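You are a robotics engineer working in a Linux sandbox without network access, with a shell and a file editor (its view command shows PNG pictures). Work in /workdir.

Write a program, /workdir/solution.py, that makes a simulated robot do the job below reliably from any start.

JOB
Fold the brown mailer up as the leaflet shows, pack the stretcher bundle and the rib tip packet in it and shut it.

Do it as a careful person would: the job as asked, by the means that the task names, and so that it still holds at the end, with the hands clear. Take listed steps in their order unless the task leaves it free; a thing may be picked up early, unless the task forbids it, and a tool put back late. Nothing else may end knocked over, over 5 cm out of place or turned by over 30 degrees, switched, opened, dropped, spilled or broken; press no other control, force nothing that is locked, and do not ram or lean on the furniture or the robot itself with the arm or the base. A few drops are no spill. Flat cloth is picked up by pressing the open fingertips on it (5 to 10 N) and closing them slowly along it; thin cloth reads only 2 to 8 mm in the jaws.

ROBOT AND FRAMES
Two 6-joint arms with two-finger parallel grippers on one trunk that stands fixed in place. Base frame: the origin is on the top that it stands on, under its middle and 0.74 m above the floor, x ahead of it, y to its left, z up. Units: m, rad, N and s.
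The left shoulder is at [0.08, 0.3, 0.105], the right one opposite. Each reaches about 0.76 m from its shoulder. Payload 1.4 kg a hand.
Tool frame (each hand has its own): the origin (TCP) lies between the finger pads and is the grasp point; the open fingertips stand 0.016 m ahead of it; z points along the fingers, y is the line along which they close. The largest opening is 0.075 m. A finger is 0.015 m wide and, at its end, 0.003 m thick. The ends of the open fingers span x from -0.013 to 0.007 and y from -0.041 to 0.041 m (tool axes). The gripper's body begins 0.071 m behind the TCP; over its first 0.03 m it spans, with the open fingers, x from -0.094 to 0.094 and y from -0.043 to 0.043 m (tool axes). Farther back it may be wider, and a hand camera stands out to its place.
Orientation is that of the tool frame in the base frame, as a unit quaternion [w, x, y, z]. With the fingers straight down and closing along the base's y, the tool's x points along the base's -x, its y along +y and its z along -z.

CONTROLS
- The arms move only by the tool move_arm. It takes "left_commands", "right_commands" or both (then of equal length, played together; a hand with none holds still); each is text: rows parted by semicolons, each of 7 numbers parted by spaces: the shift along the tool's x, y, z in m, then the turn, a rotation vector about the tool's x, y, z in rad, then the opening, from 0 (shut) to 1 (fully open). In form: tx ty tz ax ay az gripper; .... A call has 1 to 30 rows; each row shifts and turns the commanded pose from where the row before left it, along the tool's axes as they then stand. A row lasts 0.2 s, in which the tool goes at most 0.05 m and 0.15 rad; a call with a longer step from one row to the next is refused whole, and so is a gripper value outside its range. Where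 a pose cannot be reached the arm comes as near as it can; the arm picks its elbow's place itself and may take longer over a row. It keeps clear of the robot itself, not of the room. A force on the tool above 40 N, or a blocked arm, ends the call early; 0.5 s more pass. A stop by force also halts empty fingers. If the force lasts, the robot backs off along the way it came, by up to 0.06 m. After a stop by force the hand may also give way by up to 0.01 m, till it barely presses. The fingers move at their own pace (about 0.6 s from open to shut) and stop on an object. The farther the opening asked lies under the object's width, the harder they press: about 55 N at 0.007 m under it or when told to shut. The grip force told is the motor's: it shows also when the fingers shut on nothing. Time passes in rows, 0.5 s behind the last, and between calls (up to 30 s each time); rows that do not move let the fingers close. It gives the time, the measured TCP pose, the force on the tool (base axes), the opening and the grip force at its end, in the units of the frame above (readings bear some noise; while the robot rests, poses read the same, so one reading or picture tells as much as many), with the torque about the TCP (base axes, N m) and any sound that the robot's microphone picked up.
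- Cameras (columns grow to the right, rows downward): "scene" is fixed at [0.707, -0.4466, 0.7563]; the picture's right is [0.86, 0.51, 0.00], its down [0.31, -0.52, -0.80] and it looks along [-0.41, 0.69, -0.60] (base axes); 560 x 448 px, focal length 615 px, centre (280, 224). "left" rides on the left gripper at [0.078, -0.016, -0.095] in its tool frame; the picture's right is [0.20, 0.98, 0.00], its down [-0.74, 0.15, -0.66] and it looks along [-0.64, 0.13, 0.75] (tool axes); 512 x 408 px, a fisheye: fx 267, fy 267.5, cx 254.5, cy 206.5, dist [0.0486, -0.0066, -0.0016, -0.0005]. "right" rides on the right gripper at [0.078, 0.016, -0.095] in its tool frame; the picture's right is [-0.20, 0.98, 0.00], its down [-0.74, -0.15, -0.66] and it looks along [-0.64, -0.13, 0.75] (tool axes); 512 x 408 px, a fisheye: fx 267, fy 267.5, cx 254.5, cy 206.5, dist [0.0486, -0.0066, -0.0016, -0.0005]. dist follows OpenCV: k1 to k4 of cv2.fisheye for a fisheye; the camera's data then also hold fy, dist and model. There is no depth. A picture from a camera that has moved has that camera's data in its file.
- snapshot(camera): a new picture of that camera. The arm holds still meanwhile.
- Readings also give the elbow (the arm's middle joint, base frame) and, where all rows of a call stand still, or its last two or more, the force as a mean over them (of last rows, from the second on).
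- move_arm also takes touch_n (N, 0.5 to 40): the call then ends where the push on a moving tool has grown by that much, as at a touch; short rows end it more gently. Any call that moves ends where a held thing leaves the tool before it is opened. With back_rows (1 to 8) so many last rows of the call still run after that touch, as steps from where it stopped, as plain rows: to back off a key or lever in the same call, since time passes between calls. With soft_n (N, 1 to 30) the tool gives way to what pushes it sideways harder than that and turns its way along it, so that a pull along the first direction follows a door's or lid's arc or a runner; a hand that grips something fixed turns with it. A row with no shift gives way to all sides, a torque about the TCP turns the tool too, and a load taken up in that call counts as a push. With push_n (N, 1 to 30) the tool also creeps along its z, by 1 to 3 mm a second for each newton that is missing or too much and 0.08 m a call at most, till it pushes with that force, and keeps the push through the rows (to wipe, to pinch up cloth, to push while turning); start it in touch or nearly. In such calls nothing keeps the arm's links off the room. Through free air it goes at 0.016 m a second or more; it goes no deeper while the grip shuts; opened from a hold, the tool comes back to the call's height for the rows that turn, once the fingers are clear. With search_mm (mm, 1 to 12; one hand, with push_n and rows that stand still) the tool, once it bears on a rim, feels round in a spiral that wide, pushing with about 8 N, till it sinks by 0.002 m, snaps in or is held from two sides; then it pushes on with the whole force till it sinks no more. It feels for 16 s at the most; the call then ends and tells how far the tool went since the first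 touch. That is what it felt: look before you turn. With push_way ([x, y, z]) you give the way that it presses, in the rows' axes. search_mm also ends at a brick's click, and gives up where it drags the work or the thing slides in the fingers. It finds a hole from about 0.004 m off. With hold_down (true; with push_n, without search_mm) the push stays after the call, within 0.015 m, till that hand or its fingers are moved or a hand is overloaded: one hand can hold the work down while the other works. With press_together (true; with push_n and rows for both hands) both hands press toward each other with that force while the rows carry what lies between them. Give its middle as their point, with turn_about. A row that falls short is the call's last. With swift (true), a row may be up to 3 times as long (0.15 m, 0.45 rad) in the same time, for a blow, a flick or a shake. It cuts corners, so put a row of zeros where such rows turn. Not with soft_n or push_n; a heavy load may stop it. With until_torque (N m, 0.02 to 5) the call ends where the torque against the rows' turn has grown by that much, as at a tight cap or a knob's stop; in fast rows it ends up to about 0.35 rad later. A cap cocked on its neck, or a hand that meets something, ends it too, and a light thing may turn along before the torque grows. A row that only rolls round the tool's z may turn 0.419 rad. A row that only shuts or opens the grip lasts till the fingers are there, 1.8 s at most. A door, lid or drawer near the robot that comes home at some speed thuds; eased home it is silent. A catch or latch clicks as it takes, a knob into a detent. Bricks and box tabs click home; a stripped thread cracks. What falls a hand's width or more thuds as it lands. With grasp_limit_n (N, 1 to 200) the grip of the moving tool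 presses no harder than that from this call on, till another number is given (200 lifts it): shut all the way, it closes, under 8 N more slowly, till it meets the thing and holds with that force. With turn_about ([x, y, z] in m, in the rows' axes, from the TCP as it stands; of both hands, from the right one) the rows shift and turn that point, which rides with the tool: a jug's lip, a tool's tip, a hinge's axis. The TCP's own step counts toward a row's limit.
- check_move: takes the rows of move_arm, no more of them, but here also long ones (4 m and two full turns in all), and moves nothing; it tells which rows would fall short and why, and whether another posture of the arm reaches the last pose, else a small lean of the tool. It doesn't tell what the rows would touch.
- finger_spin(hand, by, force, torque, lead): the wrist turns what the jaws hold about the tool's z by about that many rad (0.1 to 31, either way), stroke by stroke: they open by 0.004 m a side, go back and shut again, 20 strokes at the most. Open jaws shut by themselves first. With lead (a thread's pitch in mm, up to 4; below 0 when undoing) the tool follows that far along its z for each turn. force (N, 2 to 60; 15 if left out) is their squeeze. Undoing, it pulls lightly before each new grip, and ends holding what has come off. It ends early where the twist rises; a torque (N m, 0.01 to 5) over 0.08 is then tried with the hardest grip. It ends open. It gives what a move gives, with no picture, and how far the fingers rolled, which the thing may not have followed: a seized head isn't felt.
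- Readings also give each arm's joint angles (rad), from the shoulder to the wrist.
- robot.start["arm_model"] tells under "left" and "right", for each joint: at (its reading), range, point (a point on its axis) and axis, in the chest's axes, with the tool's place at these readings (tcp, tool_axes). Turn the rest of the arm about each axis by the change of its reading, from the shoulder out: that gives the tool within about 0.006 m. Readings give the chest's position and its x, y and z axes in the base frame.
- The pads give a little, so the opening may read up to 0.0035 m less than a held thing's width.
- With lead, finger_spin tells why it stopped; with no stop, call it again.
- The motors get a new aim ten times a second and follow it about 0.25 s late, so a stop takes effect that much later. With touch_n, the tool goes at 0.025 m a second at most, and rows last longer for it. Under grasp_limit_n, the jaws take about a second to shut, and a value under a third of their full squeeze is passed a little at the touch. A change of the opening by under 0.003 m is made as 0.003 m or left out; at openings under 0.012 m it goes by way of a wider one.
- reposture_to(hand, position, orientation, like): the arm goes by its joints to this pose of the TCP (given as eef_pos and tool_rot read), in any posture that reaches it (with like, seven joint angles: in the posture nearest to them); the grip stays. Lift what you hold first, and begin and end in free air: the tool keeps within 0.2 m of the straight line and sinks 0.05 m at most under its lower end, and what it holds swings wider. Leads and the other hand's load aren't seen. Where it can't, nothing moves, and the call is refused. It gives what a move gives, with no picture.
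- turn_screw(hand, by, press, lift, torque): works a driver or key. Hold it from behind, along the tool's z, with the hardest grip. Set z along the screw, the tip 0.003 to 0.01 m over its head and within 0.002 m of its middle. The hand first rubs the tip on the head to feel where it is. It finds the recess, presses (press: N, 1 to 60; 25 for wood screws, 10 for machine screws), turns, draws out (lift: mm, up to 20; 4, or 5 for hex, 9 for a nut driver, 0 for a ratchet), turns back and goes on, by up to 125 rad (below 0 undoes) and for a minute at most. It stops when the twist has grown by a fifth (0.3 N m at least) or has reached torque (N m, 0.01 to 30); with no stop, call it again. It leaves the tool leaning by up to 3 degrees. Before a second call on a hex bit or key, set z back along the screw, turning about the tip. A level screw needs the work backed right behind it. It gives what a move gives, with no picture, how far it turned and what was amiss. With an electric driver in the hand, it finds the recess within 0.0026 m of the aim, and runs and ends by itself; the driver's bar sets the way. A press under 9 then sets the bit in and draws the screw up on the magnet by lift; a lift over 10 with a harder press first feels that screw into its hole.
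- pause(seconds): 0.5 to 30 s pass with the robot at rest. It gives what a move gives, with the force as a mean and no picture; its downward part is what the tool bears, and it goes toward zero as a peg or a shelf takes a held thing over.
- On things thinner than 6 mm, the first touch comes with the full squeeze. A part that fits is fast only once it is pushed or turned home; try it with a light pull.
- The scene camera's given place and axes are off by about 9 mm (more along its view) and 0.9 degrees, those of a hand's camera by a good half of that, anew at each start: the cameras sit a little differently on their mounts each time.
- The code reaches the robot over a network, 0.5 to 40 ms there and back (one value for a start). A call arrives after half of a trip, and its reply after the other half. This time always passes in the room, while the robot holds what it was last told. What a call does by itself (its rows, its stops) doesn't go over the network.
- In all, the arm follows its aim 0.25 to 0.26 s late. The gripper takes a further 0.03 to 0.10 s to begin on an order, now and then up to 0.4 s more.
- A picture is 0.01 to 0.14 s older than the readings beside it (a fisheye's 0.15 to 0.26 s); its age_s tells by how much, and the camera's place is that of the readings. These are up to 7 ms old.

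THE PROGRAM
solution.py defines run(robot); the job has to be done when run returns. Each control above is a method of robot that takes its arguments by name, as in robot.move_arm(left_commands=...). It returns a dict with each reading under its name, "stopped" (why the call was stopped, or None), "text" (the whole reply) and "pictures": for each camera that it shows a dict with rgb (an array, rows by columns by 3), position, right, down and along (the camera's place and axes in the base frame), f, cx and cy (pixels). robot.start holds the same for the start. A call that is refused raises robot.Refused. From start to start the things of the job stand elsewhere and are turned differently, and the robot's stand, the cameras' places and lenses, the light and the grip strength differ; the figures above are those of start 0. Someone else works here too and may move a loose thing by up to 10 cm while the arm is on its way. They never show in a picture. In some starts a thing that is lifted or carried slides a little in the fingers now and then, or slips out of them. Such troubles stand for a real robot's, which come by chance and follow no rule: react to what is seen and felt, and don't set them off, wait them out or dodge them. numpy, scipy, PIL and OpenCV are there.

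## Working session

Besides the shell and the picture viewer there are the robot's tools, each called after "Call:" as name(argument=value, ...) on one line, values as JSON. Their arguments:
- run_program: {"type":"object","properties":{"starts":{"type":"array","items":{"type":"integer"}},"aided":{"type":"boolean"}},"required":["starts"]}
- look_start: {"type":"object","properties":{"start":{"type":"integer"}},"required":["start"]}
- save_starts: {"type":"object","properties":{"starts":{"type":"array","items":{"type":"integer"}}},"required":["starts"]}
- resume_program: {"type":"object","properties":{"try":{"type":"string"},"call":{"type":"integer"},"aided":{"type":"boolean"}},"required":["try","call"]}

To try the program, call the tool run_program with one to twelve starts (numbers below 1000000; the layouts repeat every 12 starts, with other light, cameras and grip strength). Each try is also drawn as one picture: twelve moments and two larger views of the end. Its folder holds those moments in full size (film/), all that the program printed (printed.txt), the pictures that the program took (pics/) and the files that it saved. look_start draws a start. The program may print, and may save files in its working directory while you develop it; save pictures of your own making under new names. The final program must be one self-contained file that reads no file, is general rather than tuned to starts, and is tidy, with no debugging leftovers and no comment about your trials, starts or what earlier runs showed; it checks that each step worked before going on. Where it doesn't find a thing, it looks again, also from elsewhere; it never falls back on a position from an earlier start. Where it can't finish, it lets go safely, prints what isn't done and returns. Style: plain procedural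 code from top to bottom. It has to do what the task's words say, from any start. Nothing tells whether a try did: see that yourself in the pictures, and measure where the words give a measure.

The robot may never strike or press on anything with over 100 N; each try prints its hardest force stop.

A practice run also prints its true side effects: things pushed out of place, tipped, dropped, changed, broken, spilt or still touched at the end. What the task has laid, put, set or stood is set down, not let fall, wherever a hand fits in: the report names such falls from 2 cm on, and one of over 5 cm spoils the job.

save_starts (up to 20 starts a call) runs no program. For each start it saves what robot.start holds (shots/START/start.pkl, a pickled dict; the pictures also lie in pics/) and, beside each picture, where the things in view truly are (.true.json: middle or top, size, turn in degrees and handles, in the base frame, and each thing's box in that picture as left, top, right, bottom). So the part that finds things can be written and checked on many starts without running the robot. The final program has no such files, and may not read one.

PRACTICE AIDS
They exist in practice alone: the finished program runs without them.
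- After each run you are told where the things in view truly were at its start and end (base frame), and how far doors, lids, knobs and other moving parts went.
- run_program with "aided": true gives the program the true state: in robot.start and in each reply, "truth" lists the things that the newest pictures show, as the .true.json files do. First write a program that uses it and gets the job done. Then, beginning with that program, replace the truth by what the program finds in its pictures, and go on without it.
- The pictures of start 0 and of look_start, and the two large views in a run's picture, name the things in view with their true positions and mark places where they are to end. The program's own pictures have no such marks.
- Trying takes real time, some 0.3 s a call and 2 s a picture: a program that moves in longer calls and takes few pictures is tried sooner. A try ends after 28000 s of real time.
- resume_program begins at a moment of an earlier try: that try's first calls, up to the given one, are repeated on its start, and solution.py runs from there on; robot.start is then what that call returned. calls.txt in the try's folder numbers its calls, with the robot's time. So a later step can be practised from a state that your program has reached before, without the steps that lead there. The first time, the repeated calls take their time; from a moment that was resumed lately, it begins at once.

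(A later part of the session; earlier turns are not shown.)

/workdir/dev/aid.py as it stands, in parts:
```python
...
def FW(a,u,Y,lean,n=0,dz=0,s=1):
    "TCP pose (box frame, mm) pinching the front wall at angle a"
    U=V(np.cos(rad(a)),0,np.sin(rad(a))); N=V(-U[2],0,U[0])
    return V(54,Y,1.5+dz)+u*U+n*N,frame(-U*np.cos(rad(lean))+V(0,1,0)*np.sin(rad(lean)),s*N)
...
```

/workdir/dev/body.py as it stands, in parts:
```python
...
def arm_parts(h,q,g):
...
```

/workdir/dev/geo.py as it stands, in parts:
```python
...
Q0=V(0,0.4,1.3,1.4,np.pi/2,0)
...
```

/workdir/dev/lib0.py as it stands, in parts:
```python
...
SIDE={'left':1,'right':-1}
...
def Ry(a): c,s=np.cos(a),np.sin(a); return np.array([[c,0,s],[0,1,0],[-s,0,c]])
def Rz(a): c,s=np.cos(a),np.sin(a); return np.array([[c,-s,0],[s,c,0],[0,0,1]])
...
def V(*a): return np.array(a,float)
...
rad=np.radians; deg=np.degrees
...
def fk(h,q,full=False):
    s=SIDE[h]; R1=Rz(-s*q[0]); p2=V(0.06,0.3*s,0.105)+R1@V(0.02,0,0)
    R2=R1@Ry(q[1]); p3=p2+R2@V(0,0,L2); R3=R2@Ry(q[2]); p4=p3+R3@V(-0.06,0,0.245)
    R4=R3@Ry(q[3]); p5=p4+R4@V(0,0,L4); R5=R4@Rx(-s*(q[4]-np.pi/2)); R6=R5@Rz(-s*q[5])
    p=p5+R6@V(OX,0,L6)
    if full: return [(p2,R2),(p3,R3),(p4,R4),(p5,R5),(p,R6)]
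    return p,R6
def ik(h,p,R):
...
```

```bash
cd /workdir && cat dev/vis0.py dev/vis1.py dev/aid.py
```

```text
from scipy.ndimage import map_coordinates
T_CARD=0.003
def mirror(P): return [(x,-y) for x,y in P[::-1]]
def flipx(P): return [(-x,y) for x,y in P[::-1]]
def build_panels():
    ear=[(55.5,97.3),(114,97.3),(114,100),(111.5,126),(96,145.3),(59,145.3),(55.5,141)]
    notch=[(116.5-11*np.cos(a),11*np.sin(a)) for a in np.linspace(-np.pi/2,np.pi/2,7)]
    P={'base':(None,None,None,[(-54,-100.7),(54,-100.7),(54,100.7),(-54,100.7)]),
       'fw':('base',(54,0),(0,-1),[(54,-97.3),(116.5,-97.3)]+notch+[(116.5,97.3),(54,97.3)]),
       'bw':('base',(-54,0),(0,1),[(-117,-97.3),(-54,-97.3),(-54,97.3),(-117,97.3)]),
       'l':('bw',(-117,0),(0,1),[(-222,-89.4),(-117,-89.4),(-117,89.4),(-222,89.4)]),
       'lt':('l',(-222,0),(0,1),[(-222,-86.5),(-222,86.5),(-262,86.5),(-271,84),(-277.5,77.5),(-280,68.5),(-280,-68.5),(-277.5,-77.5),(-271,-84),(-262,-86.5)])}
    half={'fe':('fw',97.3,ear),'be':('bw',97.3,flipx(ear)),
          'ow':('base',100.7,[(-54,100.7),(54,100.7),(54,163.7),(-54,163.7)]),
          'wt':('ow',163.7,[(-54,163.7),(54,163.7),(54,170.7),(-54,170.7)]),
          'iw':('wt',170.7,[(-50,170.7),(50,170.7),(50,231),(-50,231)]),
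          'lw':('l',89.4,[(-218,89.4),(-120,89.4),(-123,108),(-132,125),(-146,138),(-164,145),(-198,145)])}
    for s,sg in (('r',1),('l',-1)):
        for k,(par,y,poly) in half.items():
            P[s+k]=(s+par if par in half else par,(0,sg*y),(sg,0),poly if sg>0 else mirror(poly))
    return {k:(par,None if o is None else V(o[0]/1000,o[1]/1000,T_CARD/2),None if a is None else V(*a,0),np.array(poly)/1000) for k,(par,o,a,poly) in P.items()}
PANELS=build_panels()
def panel_frames(ang):
    F={}
    for k,(par,o,a,_) in PANELS.items():
        if par is None: F[k]=(np.eye(3),np.zeros(3)); continue
        R=vr(a*rad(ang.get(k,0.0))); Rp,tp=F[par]
        F[k]=(Rp@R,tp+Rp@(o-R@o))
    return F
def lens(cam,d):
    x,y,z=d[...,0],d[...,1],d[...,2]
    if 'dist' in cam:
        r=np.hypot(x,y)+1e-12; th=np.arctan2(r,z); k=cam['dist']; t2=th*th
        t=th*(1+t2*(k[0]+t2*(k[1]+t2*(k[2]+t2*k[3]))))+np.where(th>1.45,10,0)
        return np.stack([cam['cx']+cam['f']*t*x/r,cam['cy']+cam['fy']*t*y/r],-1)
    z=np.maximum(z,1e-3)
    return np.stack([cam['cx']+cam['f']*x/z,cam['cy']+cam['f']*y/z],-1)
def cam_pose(cam): return np.array(cam['position']),np.column_stack([cam['right'],cam['down'],cam['along']])
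def inside(poly,p):
    a=poly[:,None,:]; b=np.roll(poly,-1,0)[:,None,:]; x,y=p[None,:,0],p[None,:,1]
    c=((a[...,1]>y)!=(b[...,1]>y))&(x<a[...,0]+(y-a[...,1])*(b[...,0]-a[...,0])/(b[...,1]-a[...,1]+1e-12))
    return c.sum(0)%2==1
def flat_outline(step=0.004):
    pts=[];nrm=[]
    for k,(_,_,_,poly) in PANELS.items():
        for a,b in zip(poly,np.roll(poly,-1,0)):
            n=max(1,int(np.linalg.norm(b-a)/step)); t=unit(b-a)
            for i in range(n): pts.append(a+(b-a)*(i+0.5)/n); nrm.append((t[1],-t[0]))
    pts=np.array(pts);nrm=np.array(nrm); keep=np.ones(len(pts),bool)
    for _,_,_,poly in PANELS.values():
        for d in (0.001,0.005): keep&=~inside(poly,pts+d*nrm)
    return pts[keep],nrm[keep]
OUT_P,OUT_N=flat_outline()
def sample(img,uv):
    uv=uv.astype(np.float32)
    return cv2.remap(img,uv[...,0],uv[...,1],cv2.INTER_LINEAR,borderValue=0)
def fit_flat(cam,p,R,spans=(24,16,10,6,4,3),prior=(0.02,0.08)):
    "camera pose (p,R) in the box frame refined on the card/table outline"
    img=cv2.GaussianBlur(cam['rgb'].astype(np.float32),(0,0),0.7); p0,R0=p.copy(),R.copy()
    for span in spans:
        seen=((p[:2]-OUT_P)*OUT_N).sum(1)>0
        P=np.column_stack([OUT_P,np.where(seen,0.0005,T_CARD)]); T=np.column_stack([-OUT_N[:,1],OUT_N[:,0],0*OUT_N[:,0]])
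        uv=lens(cam,(P-p)@R); t=lens(cam,(P+0.001*T-p)@R)-uv; t/=np.linalg.norm(t,axis=1)[:,None]+1e-9
        n=np.column_stack([-t[:,1],t[:,0]])
        s=np.arange(-span-3,span+3.01,0.5); prof=sample(img,uv[:,None]+s[None,:,None]*n[:,None])
        ch=(prof[...,0]-prof[...,1])/(prof.sum(-1)+30); red=np.log(prof[...,0]+10)
        g=red[:,4:-8]-red[:,8:-4]; ok=(ch[:,:-12]>0.03)&(ch[:,12:]<-0.03)
        g=np.where(ok,g,0); j=g.argmax(1); i=np.arange(len(j)); good=(g[i,j]>0.15)&(j>0)&(j<g.shape[1]-1)
        jj=np.clip(j,1,g.shape[1]-2); a,b,c=g[i,jj-1],g[i,jj],g[i,jj+1]
        off=s[6:-6][j]+0.5*np.clip(0.5*(a-c)/(a-2*b+c-1e-9),-0.5,0.5)
        P,n,tg=P[good],n[good],(uv+off[:,None]*n)[good]
        for it in range(4):
            f=lambda d:((lens(cam,(P-p-d[:3])@(vr(d[3:])@R))-tg)*n).sum(1)
            r=f(np.zeros(6)); J=np.column_stack([(f(e*1e-5)-r)/1e-5 for e in np.eye(6)])
            w=1/(1+(r/max(0.7,span/4))**2); W=np.diag([1/prior[0]**2]*3+[1/prior[1]**2]*3)*9
            d=-np.linalg.solve(J.T@(J*w[:,None])+W,J.T@(w*r)+W@np.r_[p-p0,rv(R@R0.T)])
            p=p+d[:3]; R=vr(d[3:])@R
    return p,R,len(r),np.median(np.abs(r))
def draw_model(cam,p,R,ang,scale=2,col=(255,0,255)):
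    im=cv2.resize(cam['rgb'],None,fx=scale,fy=scale,interpolation=cv2.INTER_CUBIC); F=panel_frames(ang)
    for k,(_,_,_,poly) in PANELS.items():
        pts=np.vstack([np.linspace(a,b,12) for a,b in zip(poly,np.roll(poly,-1,0))])
        P=np.column_stack([pts,np.full(len(pts),T_CARD/2)])@F[k][0].T+F[k][1]
        uv=(lens(cam,(P-p)@R)+0.5)*scale-0.5
        for a,b in zip(uv[:-1],uv[1:]):
            if max(np.abs(a).max(),np.abs(b).max())<700*scale: cv2.line(im,tuple((a*16).astype(int)),tuple((b*16).astype(int)),col,1,cv2.LINE_AA,4)
    return im
FINGER=np.array([(7,15,-33),(7,6.6,-14),(7,3.7,1),(7,2.4,9),(6,1.9,14.5),(5,1.2,15.9),(4,0.3,15.6),(-4,0,15.3),(-9.5,0,11),(-13,0,6.8),(-21,0,-3),(-30,0,-15.5)])/1000
def mount_of(cam,tool):
    p,R=cam_pose(cam); return tool[1].T@(p-tool[0]),tool[1].T@R
def fit_mount(cam,mount,width):
    "camera place in the tool frame, from the outline of the open fingers"
    img=np.log(cv2.GaussianBlur(cam['rgb'].astype(np.float32).max(2),(0,0),0.8)+15)
    P=[];T=[];sgn=[]
    for sg in (-1,1):
        F=FINGER*[1,sg,1]+[0,sg*width/2,0]
        for a,b in zip(F[:-1],F[1:]):
            n=int(np.clip(np.linalg.norm(b-a)/0.003,2,5))
            for i in range(n): P.append(a+(b-a)*(i+0.5)/n); T.append(unit(b-a)); sgn.append(sg)
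    P,T,sgn=np.array(P),np.array(T),np.array(sgn); p0,R0=mount
    uv=lens(cam,(P-p0)@R0); t=lens(cam,(P+1e-4*T-p0)@R0)-uv; t/=np.linalg.norm(t,axis=1)[:,None]
    n=np.column_stack([-t[:,1],t[:,0]])*sgn[:,None]
    g=np.arange(-0.012,0.0121,0.001); D=np.stack(np.meshgrid(g,g,g[::3]*1.5),-1).reshape(-1,3)@R0.T
    uv=lens(cam,(P[None]-p0-D[:,None])@R0)
    score=np.clip(sample(img,uv+2*n)-sample(img,uv-2*n),-0.1,0.35).mean(1)
    p=p0+D[score.argmax()]; R=R0
    for span in (4,3,2,2):
        uv=lens(cam,(P-p)@R); s=np.arange(-span-1,span+1.01,0.25); prof=np.exp(sample(img,uv[:,None]+s[None,:,None]*n[:,None]))
        g=prof[:,8:]-prof[:,:-8]; j=g.argmax(1); w0=(g.max(1)>8)*1.0; tg=uv+s[4:-4][j][:,None]*n
        for it in range(3):
            f=lambda d:((lens(cam,(P-p-d[:3])@(vr(d[3:])@R))-tg)*n).sum(1)
            r=f(np.zeros(6)); J=np.column_stack([(f(e*1e-5)-r)/1e-5 for e in np.eye(6)])
            w=w0/(1+(r/0.7)**2); W=np.diag([1/0.005**2]*3+[1/0.003**2]*3)
            d=-np.linalg.solve(J.T@(J*w[:,None])+W,J.T@(w*r)+W@np.r_[p-p0,rv(R@R0.T)])
            p=p+d[:3]; R=vr(d[3:])@R
    G.dbg=(lens(cam,(P-p)@R),r*w0)
    return (p,R),np.mean((np.abs(r)<1)*w0)
NAMES=list(PANELS)
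def chain(k): return [] if PANELS[k][0] is None else chain(PANELS[k][0])+[k]
def edge_samples(step=0.004):
    K=[];Q=[];O=[]
    for i,k in enumerate(NAMES):
        poly=PANELS[k][3]
        for a,b in zip(poly,np.roll(poly,-1,0)):
            n=max(1,int(np.linalg.norm(b-a)/step)); t=unit(b-a)
            for j in range(n): K.append(i); Q.append([*(a+(b-a)*(j+0.5)/n),T_CARD/2]); O.append((t[1],-t[0],0))
    return np.array(K),np.array(Q),np.array(O)
EK,EQ,EO=edge_samples()
def cast(F,p,d):
    "first panel (index, -1 for none) and distance along each ray d from p"
    best=np.full(len(d),9.0); idx=np.full(len(d),-1)
    for i,k in enumerate(NAMES):
        R,t=F[k]; o=(p-t)@R; e=d@R; s=(T_CARD/2-o[2])/np.where(np.abs(e[:,2])<1e-9,1e-9,e[:,2])
        hit=(s>0)&(s<best)&inside(PANELS[k][3],o[:2]+s[:,None]*e[:,:2]); best[hit]=s[hit]; idx[hit]=i
    return idx,best
def rows_unit(v): return v/(np.linalg.norm(v,axis=-1,keepdims=True)+1e-12)
def silhouette(F,p):
    Rs=np.array([F[k][0] for k in NAMES])[EK]; ts=np.array([F[k][1] for k in NAMES])[EK]
    P=np.einsum('nij,nj->ni',Rs,EQ)+ts; O=np.einsum('nij,nj->ni',Rs,EO); N=Rs[:,:,2]
    m=rows_unit(np.cross(np.cross(N,O),P-p)); m*=np.sign((m*O).sum(1))[:,None]
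    lift=np.sign((m*N).sum(1))[:,None]*N*T_CARD/2; keep=np.ones(len(P),bool)
    for dd in (0.001,0.005): keep&=cast(F,p,rows_unit(P+lift+dd*m-p))[0]<0
    return np.nonzero(keep)[0],lift[keep],m[keep]
def fit(cam,p,R,ang,free={},spans=(24,16,10,6,4,3),prior=(0.02,0.08),mask=None):
    "camera pose (p,R) in the box frame and the free hinge angles (name: sigma deg), refined on the card/table outline"
    img=cv2.GaussianBlur(cam['rgb'].astype(np.float32),(0,0),0.7); p0,R0=p.copy(),R.copy(); a0=dict(ang); ang=dict(ang); fr=list(free)
    if mask is not None: img=img*mask[...,None]
    Wp=np.diag([1/prior[0]**2]*3+[1/prior[1]**2]*3+[1/rad(free[k])**2 for k in fr])*9
    moves=np.array([[k in chain(n) for k in fr] for n in NAMES]).reshape(len(NAMES),len(fr))
    for span in spans:
        F=panel_frames(ang); sel,lift,m=silhouette(F,p)
        place=lambda F:np.einsum('nij,nj->ni',np.array([F[k][0] for k in NAMES])[EK[sel]],EQ[sel])+np.array([F[k][1] for k in NAMES])[EK[sel]]+lift
        P=place(F); uv=lens(cam,(P-p)@R); t=rows_unit(lens(cam,(P+0.001*np.cross(m,rows_unit(P-p))-p)@R)-uv); n=np.column_stack([-t[:,1],t[:,0]])
        n*=np.sign(((lens(cam,(P+0.001*m-p)@R)-uv)*n).sum(1))[:,None]
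        s=np.arange(-span-3,span+3.01,0.5); prof=sample(img,uv[:,None]+s[None,:,None]*n[:,None])
        ch=(prof[...,0]-prof[...,1])/(prof.sum(-1)+30); red=np.log(prof[...,0]+10)
        g=red[:,4:-8]-red[:,8:-4]; ok=(ch[:,:-12]>0.03)&(ch[:,12:]<-0.03)
        g=np.where(ok,g,0); j=g.argmax(1); i=np.arange(len(j)); good=(g[i,j]>0.15)&(j>0)&(j<g.shape[1]-1)
        jj=np.clip(j,1,g.shape[1]-2); a,b,c=g[i,jj-1],g[i,jj],g[i,jj+1]
        off=s[6:-6][j]+0.5*np.clip(0.5*(a-c)/(a-2*b+c-1e-9),-0.5,0.5)
        sel,lift,n,tg=sel[good],lift[good],n[good],(uv+off[:,None]*n)[good]
        for it in range(4):
            F=panel_frames(ang); P=place(F); f=lambda P:((lens(cam,(P-p)@R)-tg)*n).sum(1)
            r=f(P); g=np.column_stack([(f(P+e*1e-5)-r)/1e-5 for e in np.eye(3)]); cols=[-g,-np.cross(P-p,g)]
            for j,k in enumerate(fr):
                Rk,tk=F[k]; cols.append(((g*np.cross(Rk@PANELS[k][2],P-Rk@PANELS[k][1]-tk)).sum(1)*moves[EK[sel],j])[:,None])
            J=np.hstack(cols); w=1/(1+(r/max(0.7,span/4))**2); H=J.T@(J*w[:,None])+Wp
            d=-np.linalg.solve(H,J.T@(w*r)+Wp@np.r_[p-p0,rv(R@R0.T),[rad(ang.get(k,0)-a0.get(k,0)) for k in fr]])
            p=p+d[:3]; R=vr(d[3:6])@R
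            for j,k in enumerate(fr): ang[k]=ang.get(k,0)+deg(d[6+j])
    return p,R,ang,int((np.abs(r)<1.2).sum()),np.median(np.abs(r)) if len(r) else 9,np.sqrt(np.diag(np.linalg.inv(H)))
TIP=V(0.004,0,0.015)
def box_truth():
    m=G.truth['brown mailer']; c=V(*m['centre'][:2],0); th=rad(m['yaw']-90)
    return c,Rz(th)
def mounts():
    G.mount={}; G.corr={h:(np.zeros(3),np.eye(3)) for h in SIDE}
    for h in SIDE:
        cam=G.r.start['pictures'].get(h)
        G.mount[h],q=fit_mount(cam,mount_of(cam,meas(h)),G.last[h+'_width'])
def save_state(name): pickle.dump(dict(mount=G.mount,corr=G.corr,cmd=G.cmd,grip=G.grip,truth=G.truth),open(name,'wb'))
def load_state(path): G.__dict__.update(pickle.load(open(path,'rb')))
def tool(h):
    p,R=meas(h); return p+G.corr[h][0],G.corr[h][1]@R
def locate(h,spans=(40,30,24,16,10,6,4,3,3)):
    cam=snap(h); c,Rb=box_truth(); tp,tR=tool(h); mp,mR=G.mount[h]
    p,R,n,e=fit_flat(cam,Rb.T@(tp+tR@mp-c),Rb.T@tR@mR,spans)
    tR=Rb@R@mR.T; tp=c+Rb@p-tR@mp; p0,R0=meas(h); G.corr[h]=(tp-p0,tR@R0.T)
    print(G.n,'locate',h,n,round(e,2),(G.corr[h][0]*1000).round(1),deg(rv(G.corr[h][1])).round(1))
def W(h,tip,R,g=None,pt=TIP):
    c,Rb=G.box; R=Rb@R; p=c+Rb@(np.array(tip)/1000)-R@pt
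    w=(p-G.corr[h][0],G.corr[h][1].T@R)
    return w if g is None else w+(g,)
def tipat(h,pt=TIP):
    c,Rb=G.box; p,R=tool(h); return (Rb.T@(p+R@pt-c)*1000).round(1)
def st(h,tag=''):
    angles('%s %s tip %s F %s'%(tag,h[0],tipat(h),G.last[h+'_contact_force']))
def D(yaw=0,pitch=0,roll=0): return down(rad(yaw),rad(pitch),rad(roll))
def SC(az,el,up):
    z=V(np.cos(rad(az))*np.cos(rad(el)),np.sin(rad(az))*np.cos(rad(el)),-np.sin(rad(el)))
    return frame(z,V(0,0,up))
def LOW(up,g=1.0): return V(0.001,-up*(0.0375*g+0.001),0.016)
def P(az,lean,yaw):
    "fingers lean by `lean` deg toward azimuth az; gripper's back heads to yaw"
    return vr(rad(lean)*V(np.sin(rad(az)),-np.cos(rad(az)),0))@down(rad(yaw))
def hold(h,f=20,n=8):
    way=[float(v) for v in G.cmd[h][1].T@V(0,0,-1)]
    r=play({h:[G.cmd[h]]*n},push_n=f,push_way=way,hold_down=True); print('   ',r['text'][:300].replace('\n',' | ')); return r
def FW(a,u,Y,lean,n=0,dz=0,s=1):
    "TCP pose (box frame, mm) pinching the front wall at angle a"
    U=V(np.cos(rad(a)),0,np.sin(rad(a))); N=V(-U[2],0,U[0])
    return V(54,Y,1.5+dz)+u*U+n*N,frame(-U*np.cos(rad(lean))+V(0,1,0)*np.sin(rad(lean)),s*N)
Z3=np.zeros(3)
```

View /workdir/start0/pics/000_scene.png

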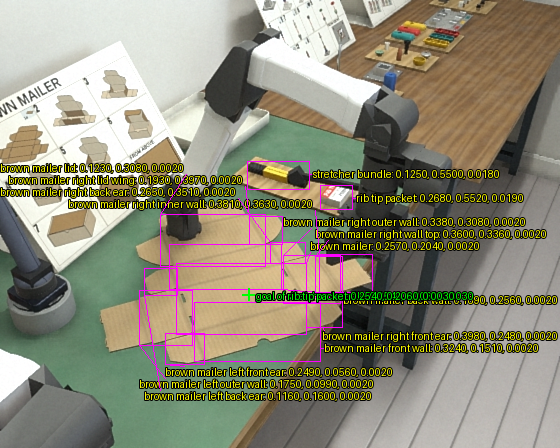

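```bash
cd /workdir && cat dev/body.py dev/geo.py dev/L.py && cat dev/t4.py dev/e11.py && sed -n 1,25p dev/t7.py
```

```text
def box_pts(x,y,z): return np.array([(a,b,c) for a in x for b in y for c in z],float)
def cyl_pts(ax,c,r,l0,l1,n=10):
    a=np.arange(n)*2*np.pi/n; e=np.eye(3); u,v=e[(ax+1)%3],e[(ax+2)%3]
    return np.vstack([np.array(c)+l*e[ax]+r*(np.cos(a)[:,None]*u+np.sin(a)[:,None]*v) for l in (l0,l1)])
def finger_parts(sg,w):
    def slab(prof):
        th=lambda z:np.interp(z,[-0.071,-0.058,-0.014,0.016],[0.023,0.023,0.0066,0.002])
        return np.array([(x,sg*(w/2+t),z) for x,z in prof for t in (0,th(z))])
    return [slab([(0.007,0.0155),(-0.004,0.0155),(-0.013,0.007),(-0.029,-0.014),(0.007,-0.014)]),
            slab([(0.007,-0.014),(-0.029,-0.014),(-0.06,-0.04),(-0.06,-0.071),(0.007,-0.071),(0.007,-0.058)]),
            slab([(-0.06,-0.04),(-0.094,-0.052),(-0.094,-0.071),(-0.06,-0.071)])]
def arm_parts(h,q,g):
    s=SIDE[h]; F=fk(h,q,True); out=[('base',cyl_pts(2,(0.06,0.3*s,0),0.036,0,0.07))]
    def add(n,i,P): out.append((n,P@F[i][1].T+F[i][0]))
    add('sh',0,cyl_pts(1,(0,0,0),0.036,-0.035,0.035))
    add('upper',0,box_pts((-0.028,0.028),(-0.028,0.028),(0.02,0.25)))
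    add('elbow',1,cyl_pts(1,(0,0,0),0.036,-0.035,0.035))
    add('elbow',1,np.vstack([box_pts((-0.03,0.03),(-0.03,0.03),(0,)),box_pts((-0.085,-0.035),(-0.03,0.03),(0.03,0.07))]))
    add('fore',1,box_pts((-0.085,-0.035),(-0.025,0.025),(0.05,0.22)))
    add('j4',2,cyl_pts(1,(0,0,0),0.031,-0.034,0.034))
    add('l4',2,np.vstack([box_pts((-0.028,0.028),(-0.034,0.034),(0,)),box_pts((-0.05,0.0),(-0.03,0.03),(0.04,))]))
    add('j5',2,cyl_pts(0,(0,0,L4),0.031,-0.098,-0.035))
    add('j6',4,cyl_pts(2,(-OX,0,0),0.031,-0.2,-0.095))
    add('plate',4,box_pts((-0.094,0.009),(-0.043,0.043),(-0.1,-0.071)))
    add('cam',4,box_pts((0.072,0.097),(-0.016*s-0.011,-0.016*s+0.011),(-0.117,-0.093)))
    add('stick',4,np.vstack([box_pts((0.075,),(-0.016*s-0.005,-0.016*s+0.005),(-0.11,-0.1)),box_pts((-0.015,),(-0.005,0.005),(-0.118,-0.108))]))
    for sg in (1,-1):
        for i,P in enumerate(finger_parts(sg,g*0.075)): add('f%d%s'%(i,'+' if sg>0 else '-'),4,P)
    return out
from L import *
import os
exec(open(os.path.join(os.path.dirname(os.path.abspath(__file__)),'body.py')).read())
exec(open(os.path.join(os.path.dirname(os.path.abspath(__file__)),'aid.py')).read())
import mujoco
from scipy.spatial import ConvexHull
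Q0=V(0,0.4,1.3,1.4,np.pi/2,0)
def panel_pts(k):
    poly=PANELS[k][3]; return np.vstack([np.column_stack([poly,np.full(len(poly),z)]) for z in (0,T_CARD)])
class World:
    def __init__(s):
        s.parts=[(h[0].upper()+'.'+n,P) for h in SIDE for n,P in arm_parts(h,Q0,0)]+[(k,panel_pts(k)) for k in PANELS]
        s.parts+=[('trunk',cyl_pts(2,(0,0,0),0.048,0,0.075)),('pole',cyl_pts(2,(0,0,0),0.022,0.07,0.8))]
        x='<mujoco><asset>'+''.join('<mesh name="m%d" vertex="%s"/>'%(i,' '.join(map(str,(P-P.mean(0)).ravel()))) for i,(n,P) in enumerate(s.parts))+'</asset><worldbody>'
        x+=''.join('<body mocap="true"><geom type="mesh" mesh="m%d"/></body>'%i for i in range(len(s.parts)))+'</worldbody></mujoco>'
        s.m=mujoco.MjModel.from_xml_string(x); s.d=mujoco.MjData(s.m); s.names=[n for n,_ in s.parts]
        s.na=len(arm_parts('left',Q0,0)); s.cur=[P for _,P in s.parts]; s.rad=np.array([np.linalg.norm(P-P.mean(0),axis=1).max() for P in s.cur])
        s.pinv=[np.linalg.pinv(P-P.mean(0)) for P in s.cur]; s.edge=0.33
    def set(s,q,g,box,ang):
        F=panel_frames(ang); c,Rb=box
        s.cur=[P for h in SIDE for _,P in arm_parts(h,q[h],g[h])]+[(panel_pts(k)@F[k][0].T+F[k][1])@Rb.T+c for k in PANELS]+[P for _,P in s.parts[-2:]]
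        s.cen=np.array([P.mean(0) for P in s.cur]); Rs=np.array([(pi@(P-m)).T for pi,P,m in zip(s.pinv,s.cur,s.cen)])
        s.d.mocap_pos[:]=s.cen; s.d.mocap_quat[:]=Rot.from_matrix(Rs).as_quat()[:,[3,0,1,2]]; mujoco.mj_kinematics(s.m,s.d)
    def pairs(s,A,B,lim):
        out=[]; A=np.array(A);B=np.array(B)
        near=np.linalg.norm(s.cen[A][:,None]-s.cen[B][None],axis=2)-s.rad[A][:,None]-s.rad[B][None]<lim
        for i,j in zip(*np.nonzero(near)):
            d=mujoco.mj_geomDistance(s.m,s.d,int(A[i]),int(B[j]),lim,None)
            if d<lim: out.append((round(d*1000),s.names[A[i]],s.names[B[j]]))
        return sorted(out)
    def arm(s,h): o=0 if h=='left' else s.na; return list(range(o,o+s.na))
    def armarm(s,lim=0.06): return s.pairs(s.arm('left'),s.arm('right'),lim)
    def armself(s,h,lim=0.04): a=s.arm(h); return s.pairs(a[6:],a[:3]+[len(s.names)-2,len(s.names)-1],lim)+s.pairs(a[9:],a[3:5],lim)
    def armbox(s,h,lim=0.01): return s.pairs(s.arm(h)[1:],range(2*s.na,2*s.na+len(PANELS)),lim)
    def armtable(s,h):
        return sorted((round(P[P[:,0]<s.edge,2].min()*1000),s.names[i]) for i in s.arm(h)[1:] for P in [s.cur[i]] if (P[:,0]<s.edge).any())
    def draw(s,az,el,c=(0.25,0,0.08),size=420,span=0.6,label=''):
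        f=V(np.cos(rad(az))*np.cos(rad(el)),np.sin(rad(az))*np.cos(rad(el)),-np.sin(rad(el))); r=unit(np.cross(f,V(0,0,1))); d=np.cross(f,r); M=np.column_stack([r,d,f])
        im=np.full((size,size,3),255,np.uint8); Z=np.full((size,size),1e9); k=size/span
        tb=box_pts((-0.2,s.edge),(-0.45,0.75),(-0.02,-0.0005))
        for n,P in list(zip(s.names,s.cur))+[('table',tb)]:
            col=V(*((90,110,200) if n[:2]=='L.' else (200,100,100) if n[:2]=='R.' else (120,170,120) if n=='table' else (130,130,130) if n in('trunk','pole') else (215,170,100)))
            X=(P-c)@M*k+[size/2,size/2,0]; H=ConvexHull(X)
            for t,e in zip(H.simplices,H.equations):
                if e[2]>=-1e-3: continue
                T=X[t]; x0,y0=np.clip(np.floor(T[:,:2].min(0)).astype(int),0,size); x1,y1=np.clip(np.ceil(T[:,:2].max(0)).astype(int)+1,0,size)
                if x1<=x0 or y1<=y0: continue
                m=np.zeros((y1-y0,x1-x0),np.uint8); cv2.fillConvexPoly(m,((T[:,:2]-[x0,y0])*16).astype(np.int32),1,8,4)
                yy,xx=np.mgrid[y0:y1,x0:x1]; z=np.clip(-(e[0]*xx+e[1]*yy+e[3])/e[2],T[:,2].min(),T[:,2].max()); w=(m>0)&(z<Z[y0:y1,x0:x1])
                Z[y0:y1,x0:x1][w]=z[w]; im[y0:y1,x0:x1][w]=np.clip(col*(0.65+0.45*np.dot(e[:3],unit((-0.4,-0.5,-0.75)))),0,255)
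        im[np.abs(cv2.Laplacian(np.minimum(Z,1e4),-1))>4]//=2
        cv2.putText(im,label,(4,14),0,0.45,(0,0,0),1); return im
def sheet(ims,cols,path='/workdir/pics/m.png'):
    ims=ims+[ims[0]*0+255]*(-len(ims)%cols); cv2.imwrite(path,np.vstack([np.hstack(ims[i:i+cols]) for i in range(0,len(ims),cols)])[...,::-1])
def qof(r,h): q=r[h+'_joint angles']; return np.array(q[:2]+q[3:])
if __name__=='__main__':
    w=World(); L=pickle.load(open('../runs/011_start5/log.pkl','rb'))['log']; ims=[]
    for i,e in enumerate(L):
        r=e['r']; short=any('reach' in k for k in r)
        if short or i in(9,12):
            w.set({h:qof(r,h) for h in SIDE},e['grip'],(V(0.246,0.088,0),Rz(rad(-4))),{'fw':43,'lfe':15}); print(i,short,w.armarm()[:2])
            if not short:
                w.set({h:ik(h,*e['cmd'][h])[0] for h in SIDE},e['grip'],(V(0.246,0.088,0),Rz(rad(-4))),{'fw':43,'lfe':15}); print(' cmd',w.armarm()[:2])
    ims=[w.draw(180,30),w.draw(180,89),w.draw(90,10)]; sheet(ims,3)
    L=pickle.load(open('../runs/004_start5/log.pkl','rb'))['log']
    for i,e in enumerate(L[:12]):
        r=e['r']; w.set({h:qof(r,h) for h in SIDE},e['grip'],(V(0.246,0.088,0),Rz(0)),{}); print(i,any('body' in str(v) for v in r.values()),w.armself('left')[:2])
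import os
_d=os.path.dirname(os.path.abspath(__file__))
for _f in ('lib0.py','vis0.py','vis1.py'): exec(open(os.path.join(_d,_f)).read())
from L import *
from scipy.optimize import least_squares
out=pickle.load(open('calib.pkl','rb'))
def axes(h,q):
    s=SIDE[h]; F=fk(h,q,True)
    return [(V(0.06,0.3*s,0.105),V(0,0,-s)),(F[0][0],F[0][1][:,1]),(F[1][0],F[1][1][:,1]),(F[2][0],F[2][1][:,1]),(F[3][0],-s*F[3][1][:,0]),(F[3][0],-s*F[4][1][:,2])]
def grav(h,q):
    F=fk(h,q,True); A=axes(h,q)
    ms=[(1,1.2,F[0][0]+F[0][1]@V(0,0,0.14)),(2,0.9,F[1][0]+F[1][1]@V(-0.05,0,0.13)),(3,0.45,F[2][0]+F[2][1]@V(-0.04,0,0.06)),(5,1.0,F[4][0]+F[4][1]@V(-0.04,0,-0.1))]
    return np.array([sum(np.dot(a,np.cross(c-o,V(0,0,-9.81*m))) for k,m,c in ms if k>=j) for j,(o,a) in enumerate(A)])
for run,rows in out.items():
  rows=[r for r in rows if r['n']>60]
  for r in rows: r['g']=grav(r['h'],r['q'])
  for model in ('off','off+flex','off+flex+mount','off+flex+mount+err'):
    def res(x,raw=False):
        o=[]
        for r in rows:
            h=r['h']; y=x[3:33] if h=='left' else x[33:63]
            q=r['q']+y[:6]+('flex' in model)*y[6:12]*r['g']+('err' in model)*y[18:24]*(r['qc']-r['q'])
            p,R=fk(h,q); mp,mR=r['mount']; c=r['c']+V(x[0],x[1],0); Rb=Rz(x[2])@r['Rb']
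            TR=Rb@r['R']@mR.T; TP=c+Rb@r['p']-TR@mp
            if 'mount' in model: p=p+R@y[12:15]; R=R@vr(y[15:18])
            o.append(np.r_[(TP-p)*1000,deg(rv(TR@R.T))*3])
        return np.array(o) if raw else np.r_[np.ravel(o),x[:3]*1000/1,x[3:]*10]
    x=least_squares(res,np.zeros(63)).x; e=res(x,True)
    print(run,model,'rms mm',np.sqrt((e[:,:3]**2).mean(0)).round(1),'max',np.abs(e[:,:3]).max().round(1),'deg',(np.sqrt((e[:,3:]**2).mean(0))/3).round(2))
    if model!='off+flex':
      for y in (x[3:33],x[33:63]): print('    off',deg(y[:6]).round(1),'flex',deg(y[7:12]).round(2),'mnt',(y[12:15]*1000).round(1),deg(y[15:18]).round(1),y[18:24].round(2))
  E=np.array([deg(r['q']-r['qc']) for r in rows]); Gv=np.array([r['g'] for r in rows])
  for h in SIDE:
    k=np.array([r['h']==h for r in rows]); print(' meas-cmd',h,E[k].mean(0).round(2),E[k].std(0).round(2),'grav',Gv[k].mean(0).round(2),'dp',np.mean([fk(h,r['q'])[0]-fk(h,r['qc'])[0] for r in rows if r['h']==h],0).round(4),np.std([fk(h,r['q'])[0]-fk(h,r['qc'])[0] for r in rows if r['h']==h],0).round(4))
def run(robot):
    init(robot); mounts(); G.box=box_truth(); c,Rb=G.box; rng=np.random.default_rng(1)
    try:
        for h,o in (('right','left'),('left','right')):
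            s=SIDE[h]; jump(o,V(0.2,-s*0.52,0.14),down(rad(-s*50))); n=0
            while n<22:
                p=V(rng.uniform(0.17,0.33),c[1]+rng.uniform(-0.14,0.14),rng.uniform(0.05,0.13)); hd=deg(np.arctan2(p[1]-0.3*s,p[0]-0.06))
                R=P(hd+rng.uniform(-110,110),rng.uniform(0,50),hd+rng.uniform(-100,100)); q,m=ik(h,p,R)
                cp=p+R@G.mount[h][0]; al=R@G.mount[h][1][:,2]; w=fk(h,q,True)[3][0]
                if m<0.15 or cp[2]<0.09 or al[2]>-0.6 or w[0]<0.17 or cp[0]<0.12 or (p+R@V(-0.094,0,-0.06))[2]<0.04 or np.hypot(p[0]-0.06,p[1]-0.3*s)<0.24: continue
                if np.linalg.norm((cp-al*cp[2]/al[2]-c)[:2]-V(-0.04,0))>0.13: continue
                try: jump(h,p,R)
                except robot.Refused: continue
                took(robot.pause(seconds=0.5)); snap(h); n+=1
        save_state('state.pkl')
    finally: dump()
from L import *
def jac(h,q):
    p,R=fk(h,q); J=np.zeros((6,6))
    for j in range(6):
        p2,R2=fk(h,q+1e-6*np.eye(6)[j]); J[:,j]=np.r_[p2-p,rv(R2@R.T)]/1e-6
    return J
X=[];Y=[]
for run in ('004_start5','010_start5','011_start5','013_start5','014_start5','015_start5'):
    for e in pickle.load(open('../runs/%s/log.pkl'%run,'rb'))['log']:
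        r=e['r']
        if r['stopped'] or any('reach' in k or 'still' in k for k in r): continue
        for h in SIDE:
            q=r[h+'_joint angles']; q=np.array(q[:2]+q[3:]); qc,m=ik(h,*e['cmd'][h]); qm=ik(h,np.array(r[h+'_eef_pos']),qR(r[h+'_tool_rot']))[0]
            if np.abs(qm-qc).max()<0.004 or m<0.02: continue
            X.append(qm-qc); Y.append(jac(h,q).T@np.r_[r[h+'_contact_force'],r[h+'_moment']])
X=np.array(X);Y=np.array(Y); print(len(X))
for j in range(6):
    k=(X[:,j]@Y[:,j])/(X[:,j]@X[:,j]); print(j,'k %.1f'%k,'res %.2f'%np.std(Y[:,j]-k*X[:,j]),'range',X[:,j].min().round(3),X[:,j].max().round(3),'corr %.2f'%np.corrcoef(X[:,j],Y[:,j])[0,1],'median|tau| %.2f'%np.median(np.abs(Y[:,j])))
ok=np.abs(X).max(1)<0.2
for j in range(6):
    x,y=X[ok,j],Y[ok,j]; o=np.argsort(x); print(j,' '.join('%.3f:%.2f'%(np.median(x[b]),np.median(y[b])) for b in np.array_split(o,12)),'| ext',[(round(x[i],3),round(y[i],2)) for i in (o[0],o[1],o[-2],o[-1])].__repr__().replace('np.float64',''))
```

```bash
cd /workdir/dev && cat > s1.py <<'EOF'
from geo import *
import itertools,sys
from multiprocessing import Pool
def swing_box(x,y,th,phi):
    "back crease centre at x,y"
    Rb=Rz(rad(th))@Ry(-rad(phi)); return V(x,y,0.0015)-Rb@V(-0.054,0,0.0015),Rb
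HP=np.vstack([P for n,P in arm_parts('right',Q0,0)[9:]]); p0,R0=fk('right',Q0); HP=(HP-p0)@R0
def okpose(p,R,edge):
    q,m=ik('right',p,R)
    if m<0.1: return -1
    X=HP@R.T+p
    if ((X[:,0]<edge+0.012)&(X[:,2]<0.012)&(HP[:,2]<0.0)).any(): return -2
    F=fk('right',q,True); W5=F[3][0]; j5=W5+F[2][1]@V(-0.098,0,0)
    pts=np.vstack([X,W5,j5,np.linspace(F[1][0],F[2][0],5)])
    if np.hypot(pts[:,0],pts[:,1]).min()<0.095: return -3
    if np.hypot(pts[:,0]-0.06,pts[:,1]-0.3).min()<0.12: return -3
    if np.hypot(X[:,0]-0.06,X[:,1]+0.3).min()<0.1: return -3
    if min(W5[2],j5[2],F[2][0][2])<0.05 and min(W5[0],j5[0])<edge+0.04: return -4
    return m
def job(a):
    edge,Y,lean,s=a; out=[]
    for phi in (0,20,45,70,95,120,135,150):
        good=[]
        for x in np.arange(0.14,edge+0.02,0.02):
            for y in np.arange(-0.1,0.3,0.03):
                for th in range(-100,100,10):
                    c,Rb=swing_box(x,y,th,phi); t,R=FW(0,-8,Y,lean,s=s)
                    m=okpose(c+Rb@t/1000,Rb@R,edge)
                    if m>0: good.append((x,y,th,m))
        g=np.array(good).reshape(-1,4)
        out.append('%d:%d'%(phi,len(g))+(' th[%d,%d] y[%.2f,%.2f]'%(g[:,2].min(),g[:,2].max(),g[:,1].min(),g[:,1].max()) if len(g) and phi in(0,95,150) else ''))
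    return a,out
if __name__=='__main__':
    with Pool(2) as P_:
        for a,o in P_.imap(job,[(e,Y,l,s) for e in (0.295,0.42) for Y in (0,) for l in (-15,0,15) for s in (1,-1)]): print(a,' | '.join(o),flush=True)
EOF
time python3 s1.py
```

```text
(0.295, 0, -15, 1) 0:1 th[-70,-70] y[0.29,0.29] | 20:339 | 45:506 | 70:396 | 95:354 th[-100,90] y[-0.10,0.17] | 120:269 | 135:150 | 150:95 th[40,90] y[-0.07,0.29]
(0.295, 0, -15, -1) 0:0 | 20:93 | 45:65 | 70:57 | 95:310 th[-100,90] y[-0.10,0.17] | 120:298 | 135:245 | 150:191 th[40,90] y[-0.10,0.29]
(0.295, 0, 0, 1) 0:3 th[-60,-60] y[0.23,0.29] | 20:535 | 45:678 | 70:662 | 95:801 th[-100,90] y[-0.10,0.14] | 120:414 | 135:212 | 150:132 th[30,90] y[-0.07,0.29]
(0.295, 0, 0, -1) 0:0 | 20:123 | 45:93 | 70:79 | 95:417 th[-100,90] y[-0.10,0.14] | 120:412 | 135:352 | 150:273 th[40,90] y[-0.10,0.29]
(0.295, 0, 15, 1) 0:6 th[-50,-40] y[0.20,0.29] | 20:647 | 45:826 | 70:922 | 95:1038 th[-100,90] y[-0.10,0.17] | 120:494 | 135:248 | 150:156 th[-40,90] y[-0.07,0.29]
(0.295, 0, 15, -1) 0:3 th[-40,-40] y[0.26,0.29] | 20:0 | 45:93 | 70:130 | 95:507 th[-100,90] y[-0.10,0.20] | 120:531 | 135:456 | 150:371 th[30,90] y[-0.10,0.29]
(0.42, 0, -15, 1) 0:0 | 20:169 | 45:681 | 70:456 | 95:560 th[-100,90] y[-0.10,0.17] | 120:800 | 135:731 | 150:593 th[-20,90] y[-0.10,0.29]
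(0.42, 0, -15, -1) 0:0 | 20:125 | 45:75 | 70:61 | 95:579 th[-100,90] y[-0.10,0.17] | 120:777 | 135:753 | 150:674 th[20,90] y[-0.10,0.29]
(0.42, 0, 0, 1) 0:0 | 20:795 | 45:984 | 70:860 | 95:1134 th[-100,90] y[-0.10,0.14] | 120:1040 | 135:873 | 150:678 th[-40,90] y[-0.10,0.29]
(0.42, 0, 0, -1) 0:0 | 20:200 | 45:124 | 70:91 | 95:677 th[-100,90] y[-0.10,0.14] | 120:924 | 135:916 | 150:823 th[10,90] y[-0.10,0.29]
(0.42, 0, 15, 1) 0:0 | 20:1024 | 45:1270 | 70:1315 | 95:1623 th[-100,90] y[-0.10,0.17] | 120:1236 | 135:976 | 150:729 th[-50,90] y[-0.10,0.29]
(0.42, 0, 15, -1) 0:0 | 20:0 | 45:155 | 70:165 | 95:721 th[-100,90] y[-0.10,0.20] | 120:1049 | 135:1056 | 150:978 th[0,90] y[-0.10,0.29]
real	0m18.934s
user	0m36.854s
sys	0m0.142s
```

```bash
cd /workdir/dev && cat > s2.py <<'EOF'
from s1 import *
def job(a):
    edge,Y,lean,sched=a; good=[]
    for x in np.arange(0.14,edge+0.02,0.02):
        for y in np.arange(-0.1,0.3,0.03):
            for th in range(-100,100,10):
                mm=9
                for phi,psi in sched:
                    c,Rb=swing_box(x,y,th,phi); t,R=FW(psi-phi,42,Y,lean)
                    mm=min(mm,okpose(c+Rb@t/1000,Rb@R,edge))
                    if mm<0: break
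                if mm>0: good.append((x,y,th,mm))
    return a,np.array(good).reshape(-1,4)
A=((150,165),(120,155),(90,152),(70,150)); B=((150,190),(120,195),(90,197),(70,185))
if __name__=='__main__':
    with Pool(2) as P_:
        for a,g in P_.imap(job,[(0.295,Y,l,s) for s in (A,B) for Y in (-50,50) for l in (35,50)]):
            print(a[:3],a[3][2],len(g))
            for th in np.unique(g[:,2]):
                k=g[g[:,2]==th]; print('    th',th,len(k),'x %.2f-%.2f y %.2f-%.2f best'%(k[:,0].min(),k[:,0].max(),k[:,1].min(),k[:,1].max()),k[k[:,3].argmax()].round(2)) if th in(-40,-20,0,20,40,60) else 0
EOF
time python3 s2.py; cat e10.py; tail -5 ../runs/014_start5/calls.txt | cut -c1-200; ls ../runs/014_start5
```

```text
(0.295, -50, 35) (90, 152) 106
    th 40.0 6 x 0.28-0.30 y 0.17-0.29 best [ 0.3   0.29 40.    0.46]
    th 60.0 29 x 0.22-0.30 y 0.11-0.29 best [ 0.26  0.29 60.    0.49]
(0.295, -50, 50) (90, 152) 92
    th 40.0 12 x 0.26-0.30 y 0.17-0.29 best [ 0.3   0.29 40.    0.39]
    th 60.0 32 x 0.18-0.30 y 0.14-0.29 best [ 0.24  0.29 60.    0.47]
(0.295, 50, 35) (90, 152) 34
    th 60.0 5 x 0.30-0.30 y 0.14-0.26 best [ 0.3   0.26 60.    0.46]
(0.295, 50, 50) (90, 152) 42
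    th 40.0 1 x 0.30-0.30 y 0.23-0.23 best [ 0.3   0.23 40.    0.36]
    th 60.0 16 x 0.26-0.30 y 0.08-0.29 best [ 0.3   0.29 60.    0.53]
(0.295, -50, 35) (90, 197) 0
(0.295, -50, 50) (90, 197) 0
(0.295, 50, 35) (90, 197) 0
(0.295, 50, 50) (90, 197) 0
def run(robot):
    init(robot); load_state('/workdir/runs/014_start5/state.pkl'); G.truth={}; note(robot.start); l,r='left','right'
    for h in SIDE: G.cmd[h]=meas(h)
    G.box=box_truth()
    try:
        go(r,meas(r)[0]+V(0,0,0.03)); jump(l,V(0.2,0.55,0.12),down(rad(50)))
        w=lambda a,u,Y,g,dz=0: W(r,*FW(a,u,Y,35,dz=dz),g,pt=Z3)
        via(r,[w(52,90,-45,0.6)]); a0=52
        for top,wait,back in ((125,0,68),(125,25,70),(150,0,82)):
            via(r,[w(a0,42,-10,0.6)],step=0.01); grip(r,0); st(r,'pinched')
            via(r,[w(a,42,-10,0,-12) for a in np.arange(a0,top+1,4)],step=0.01); st(r,'top%d'%top); show(r)
            if wait: took(robot.pause(seconds=wait)); st(r,'waited')
            via(r,[w(a,42,-10,0,-4) for a in np.linspace(top,back,8)],step=0.01); grip(r,0.6); st(r,'open'); a0=back; snap('scene'); G.box=box_truth()
        via(r,[w(a0,100,-50,0.6)]); st(r,'away'); took(robot.pause(seconds=25)); st(r,'later')
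        snap('scene')
        save_state('state.pkl')
    finally: dump()
52 100.3 s pause
53 101.0 s move_arm
54 102.1 s move_arm
55 103.5 s move_arm
56 103.5 s snapshot
calls.txt
film
film.png
log.pkl
pics
printed.txt
solution.py
state.pkl
real	0m2.203s
user	0m3.277s
sys	0m0.164s
```

```bash
cd /workdir/dev
cat > s3.py <<'EOF'
from geo import *
from multiprocessing import Pool
def BW(a,u,Y,lean):
    U=V(-np.cos(rad(a)),0,np.sin(rad(a))); z=-U*np.cos(rad(lean))+V(0,1,0)*np.sin(rad(lean)); x=-U*np.sin(rad(lean))-V(0,1,0)*np.cos(rad(lean))
    return V(-54,Y,1.5)+u*U,np.column_stack([x,np.cross(z,x),z])
HPs={}
for h in SIDE:
    P_=np.vstack([P for n,P in arm_parts(h,Q0,0)[9:]]); p0,R0=fk(h,Q0); HPs[h]=(P_-p0)@R0
def okpose(h,p,R,edge,zmin=0.008):
    q,m=ik(h,p,R); s=SIDE[h]; HP=HPs[h]
    if m<0.08: return -1
    X=HP@R.T+p
    if ((X[:,0]<edge+0.012)&(X[:,2]<zmin)&(HP[:,2]<0.0)).any(): return -2
    F=fk(h,q,True); W5=F[3][0]; j5=W5+F[2][1]@V(-0.098,0,0)
    pts=np.vstack([X,W5,j5,np.linspace(F[1][0],F[2][0],5)])
    if np.hypot(pts[:,0],pts[:,1]).min()<0.085: return -3
    if np.hypot(pts[:,0]-0.06,pts[:,1]+0.3*s).min()<0.12: return -3
    if np.hypot(X[:,0]-0.06,X[:,1]-0.3*s).min()<0.1 or np.hypot(j5[0]-0.06,j5[1]-0.3*s)<0.1: return -3
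    if min(W5[2],j5[2],F[2][0][2])<0.045 and min(W5[0],j5[0])<edge+0.04: return -4
    return m
def put(x,y,th,t,R,tau=0,lift=0):
    Rz_=Rz(rad(th)); Rb=Rz_@Ry(rad(tau)); f=V(0.054,0,0); c=V(x,y,lift)+Rz_@f-Rb@f
    return c+Rb@t/1000,Rb@R
def table(f,x,ths=range(-60,61,10),ys=np.arange(0.0,0.26,0.04)):
    for y in ys: print('  y %.2f '%y+' '.join('%5s'%f(x,y,th) for th in ths))
if __name__=='__main__':
  print('         '+' '.join('%5d'%t for t in range(-60,61,10)))
  for lean in (55,65):
    for x in (0.24,0.28):
        print('lean',lean,'x',x,': range of a for right hand')
        def f(x,y,th):
            a=[a for a in range(10,151,10) if okpose('right',*put(x,y,th,*BW(a,48,-126,lean)),0.3)>0]
            return '%d-%d'%(a[0]//10,a[-1]//10) if a else '.'
        table(f,x)
  print('holder left: range of wall angle at lift 0.04')
  for lean in (-20,-40):
    def f(x,y,th):
        a=[a for a in range(20,131,10) if okpose('left',*put(x,y,th,*FW(a,42,20,lean,s=-1),lift=0.04),0.3)>0]
        return '%d-%d'%(a[0]//10,a[-1]//10) if a else '.'
    print(lean); table(f,0.26)
EOF
python3 s3.py
```

```text
           -60   -50   -40   -30   -20   -10     0    10    20    30    40    50    60
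lean 55 x 0.24 : range of a for right hand
  y 0.00     .     .   9-9     .     .     .  9-14  8-14  7-12 10-10     .     .     .
  y 0.04     .     . 11-12  9-12  8-14 11-14  9-14  8-14  7-13  7-11     .     .     .
  y 0.08     .     .     . 10-14  9-14  8-14  7-14  7-14  7-13  7-11  7-10     .     .
  y 0.12     .     .     . 12-14  9-14  8-14  7-14  7-14  7-13  7-12  4-10     .     .
  y 0.16     .     .     .     . 10-14  8-14  8-14  7-14  7-14  7-12  4-10   7-9     .
  y 0.20     .     .     .     . 11-14  8-14  7-14  7-14  7-14  7-12  4-10   4-9     .
  y 0.24     .     .     .     . 12-14  9-14  7-14  7-14  7-14  7-12  4-10   4-9   2-2
lean 55 x 0.28 : range of a for right hand
  y 0.00     . 10-11   8-9     .     .  9-14  8-14  7-13  7-11     .     .     .     .
  y 0.04     .     .  9-13  8-14  7-14  8-14  7-15  7-13  7-12  7-10     .     .     .
  y 0.08     .     . 10-14  8-14  8-14  7-14  7-15  7-14  7-12  4-11   9-9     .     .
  y 0.12     .     .     .  9-14  7-14  7-14  7-15  7-14  7-13  4-11   4-9     .     .
  y 0.16     .     .     . 10-14  8-14  7-14  7-15  7-15  7-13  4-11  4-10     .     .
  y 0.20     .     .     . 12-14  9-14  7-14  7-15  7-15  7-13  4-11  4-10   2-8     .
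  y 0.24     . 11-14 10-14 10-14  9-14  7-14  7-15  7-15  7-13  4-11  4-10   2-8     .
lean 65 x 0.24 : range of a for right hand
  y 0.00     .     .     .     .     .     .     .     .     .     .     .     .     .
  y 0.04     .     .     .     .     .     .     .     .     . 11-11     .     .     .
  y 0.08     .     .     .     .     .     .     .     .     . 11-11     .     .     .
  y 0.12     .     .     .     .     .     .     .     .     . 11-12  8-10     .     .
  y 0.16     .     .     .     .     .     .     .     .     . 11-12  4-10     .     .
  y 0.20     .     .     .     .     .     .     .     .     . 11-13  4-10     .     .
  y 0.24     .     .     .     .     .     .     .     .     . 11-13  4-11   4-8     .
lean 65 x 0.28 : range of a for right hand
  y 0.00     .     .     .     .     .     .     .     .     .     .     .     .     .
  y 0.04     .     .     .     .     .     .     .     .     .     .     .     .     .
  y 0.08     .     .     .     .     .     .     .     .     .  4-10     .     .     .
  y 0.12     .     .     .     .     .     .     .     .     .  4-11     .     .     .
  y 0.16     .     .     .     .     .     .     .     .     .  4-11   4-9     .     .
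  y 0.20     .     .     .     .     .     .     .     .     .  4-12  4-10     .     .
  y 0.24     .     .     .     .     .     .     .     . 15-15  4-12  4-10   2-8     .
holder left: range of wall angle at lift 0.04
-20
  y 0.00  9-13  9-13  9-13  8-13  8-13  8-13  7-13  6-13  5-13  4-13  2-13  2-13  2-13
  y 0.04  9-13  9-13  9-13  8-13  8-13  8-13  7-13  6-13  5-13  4-13  3-13  2-13  2-13
  y 0.08  9-12  9-13  8-13  8-13  8-13  7-13  7-13  6-13  6-13  5-13  4-13  3-13  2-13
  y 0.12   9-9  9-13  8-13  8-13  8-13  7-13  7-13  7-13  6-13  5-13  4-13  3-13  2-13
  y 0.16     .  9-10  8-13  8-13  8-13  8-13  7-13  7-13  6-13  6-12  5-10   4-9  3-13
  y 0.20     .     .  8-10  8-13  8-12  8-12  7-12  7-12  7-13  6-12  6-10   5-9   4-7
  y 0.24     .     .     .  8-10  8-12  8-12  8-12  7-12  7-12  7-12  6-11   6-9   5-8
-40
  y 0.00 10-10  9-13  9-13  8-13  7-13  6-13  5-13  4-13  3-13  2-13  2-13  2-13  2-13
  y 0.04     .  9-13  9-13  8-13  7-13  7-13  6-13  4-13  3-13  2-13  2-13  2-13  2-13
  y 0.08     .   9-9  9-13  8-13  7-13  7-13  6-13  5-13  4-13  3-13  2-13  2-13  2-13
  y 0.12     .     .  9-10  8-13  8-13  7-13  6-13  6-13  5-13  4-13  3-13   2-9  2-13
  y 0.16     .     .     .  9-11  8-13  7-13  7-12  6-12  5-11  4-11  3-10   3-7   3-4
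  y 0.20     .     .     .     .  9-10  8-13  7-12  7-11  6-11  5-10  4-10   4-8   3-5
  y 0.24     .     .     .     .     .  9-10  8-12  7-12  7-11  6-10  5-10   4-9   4-7
```

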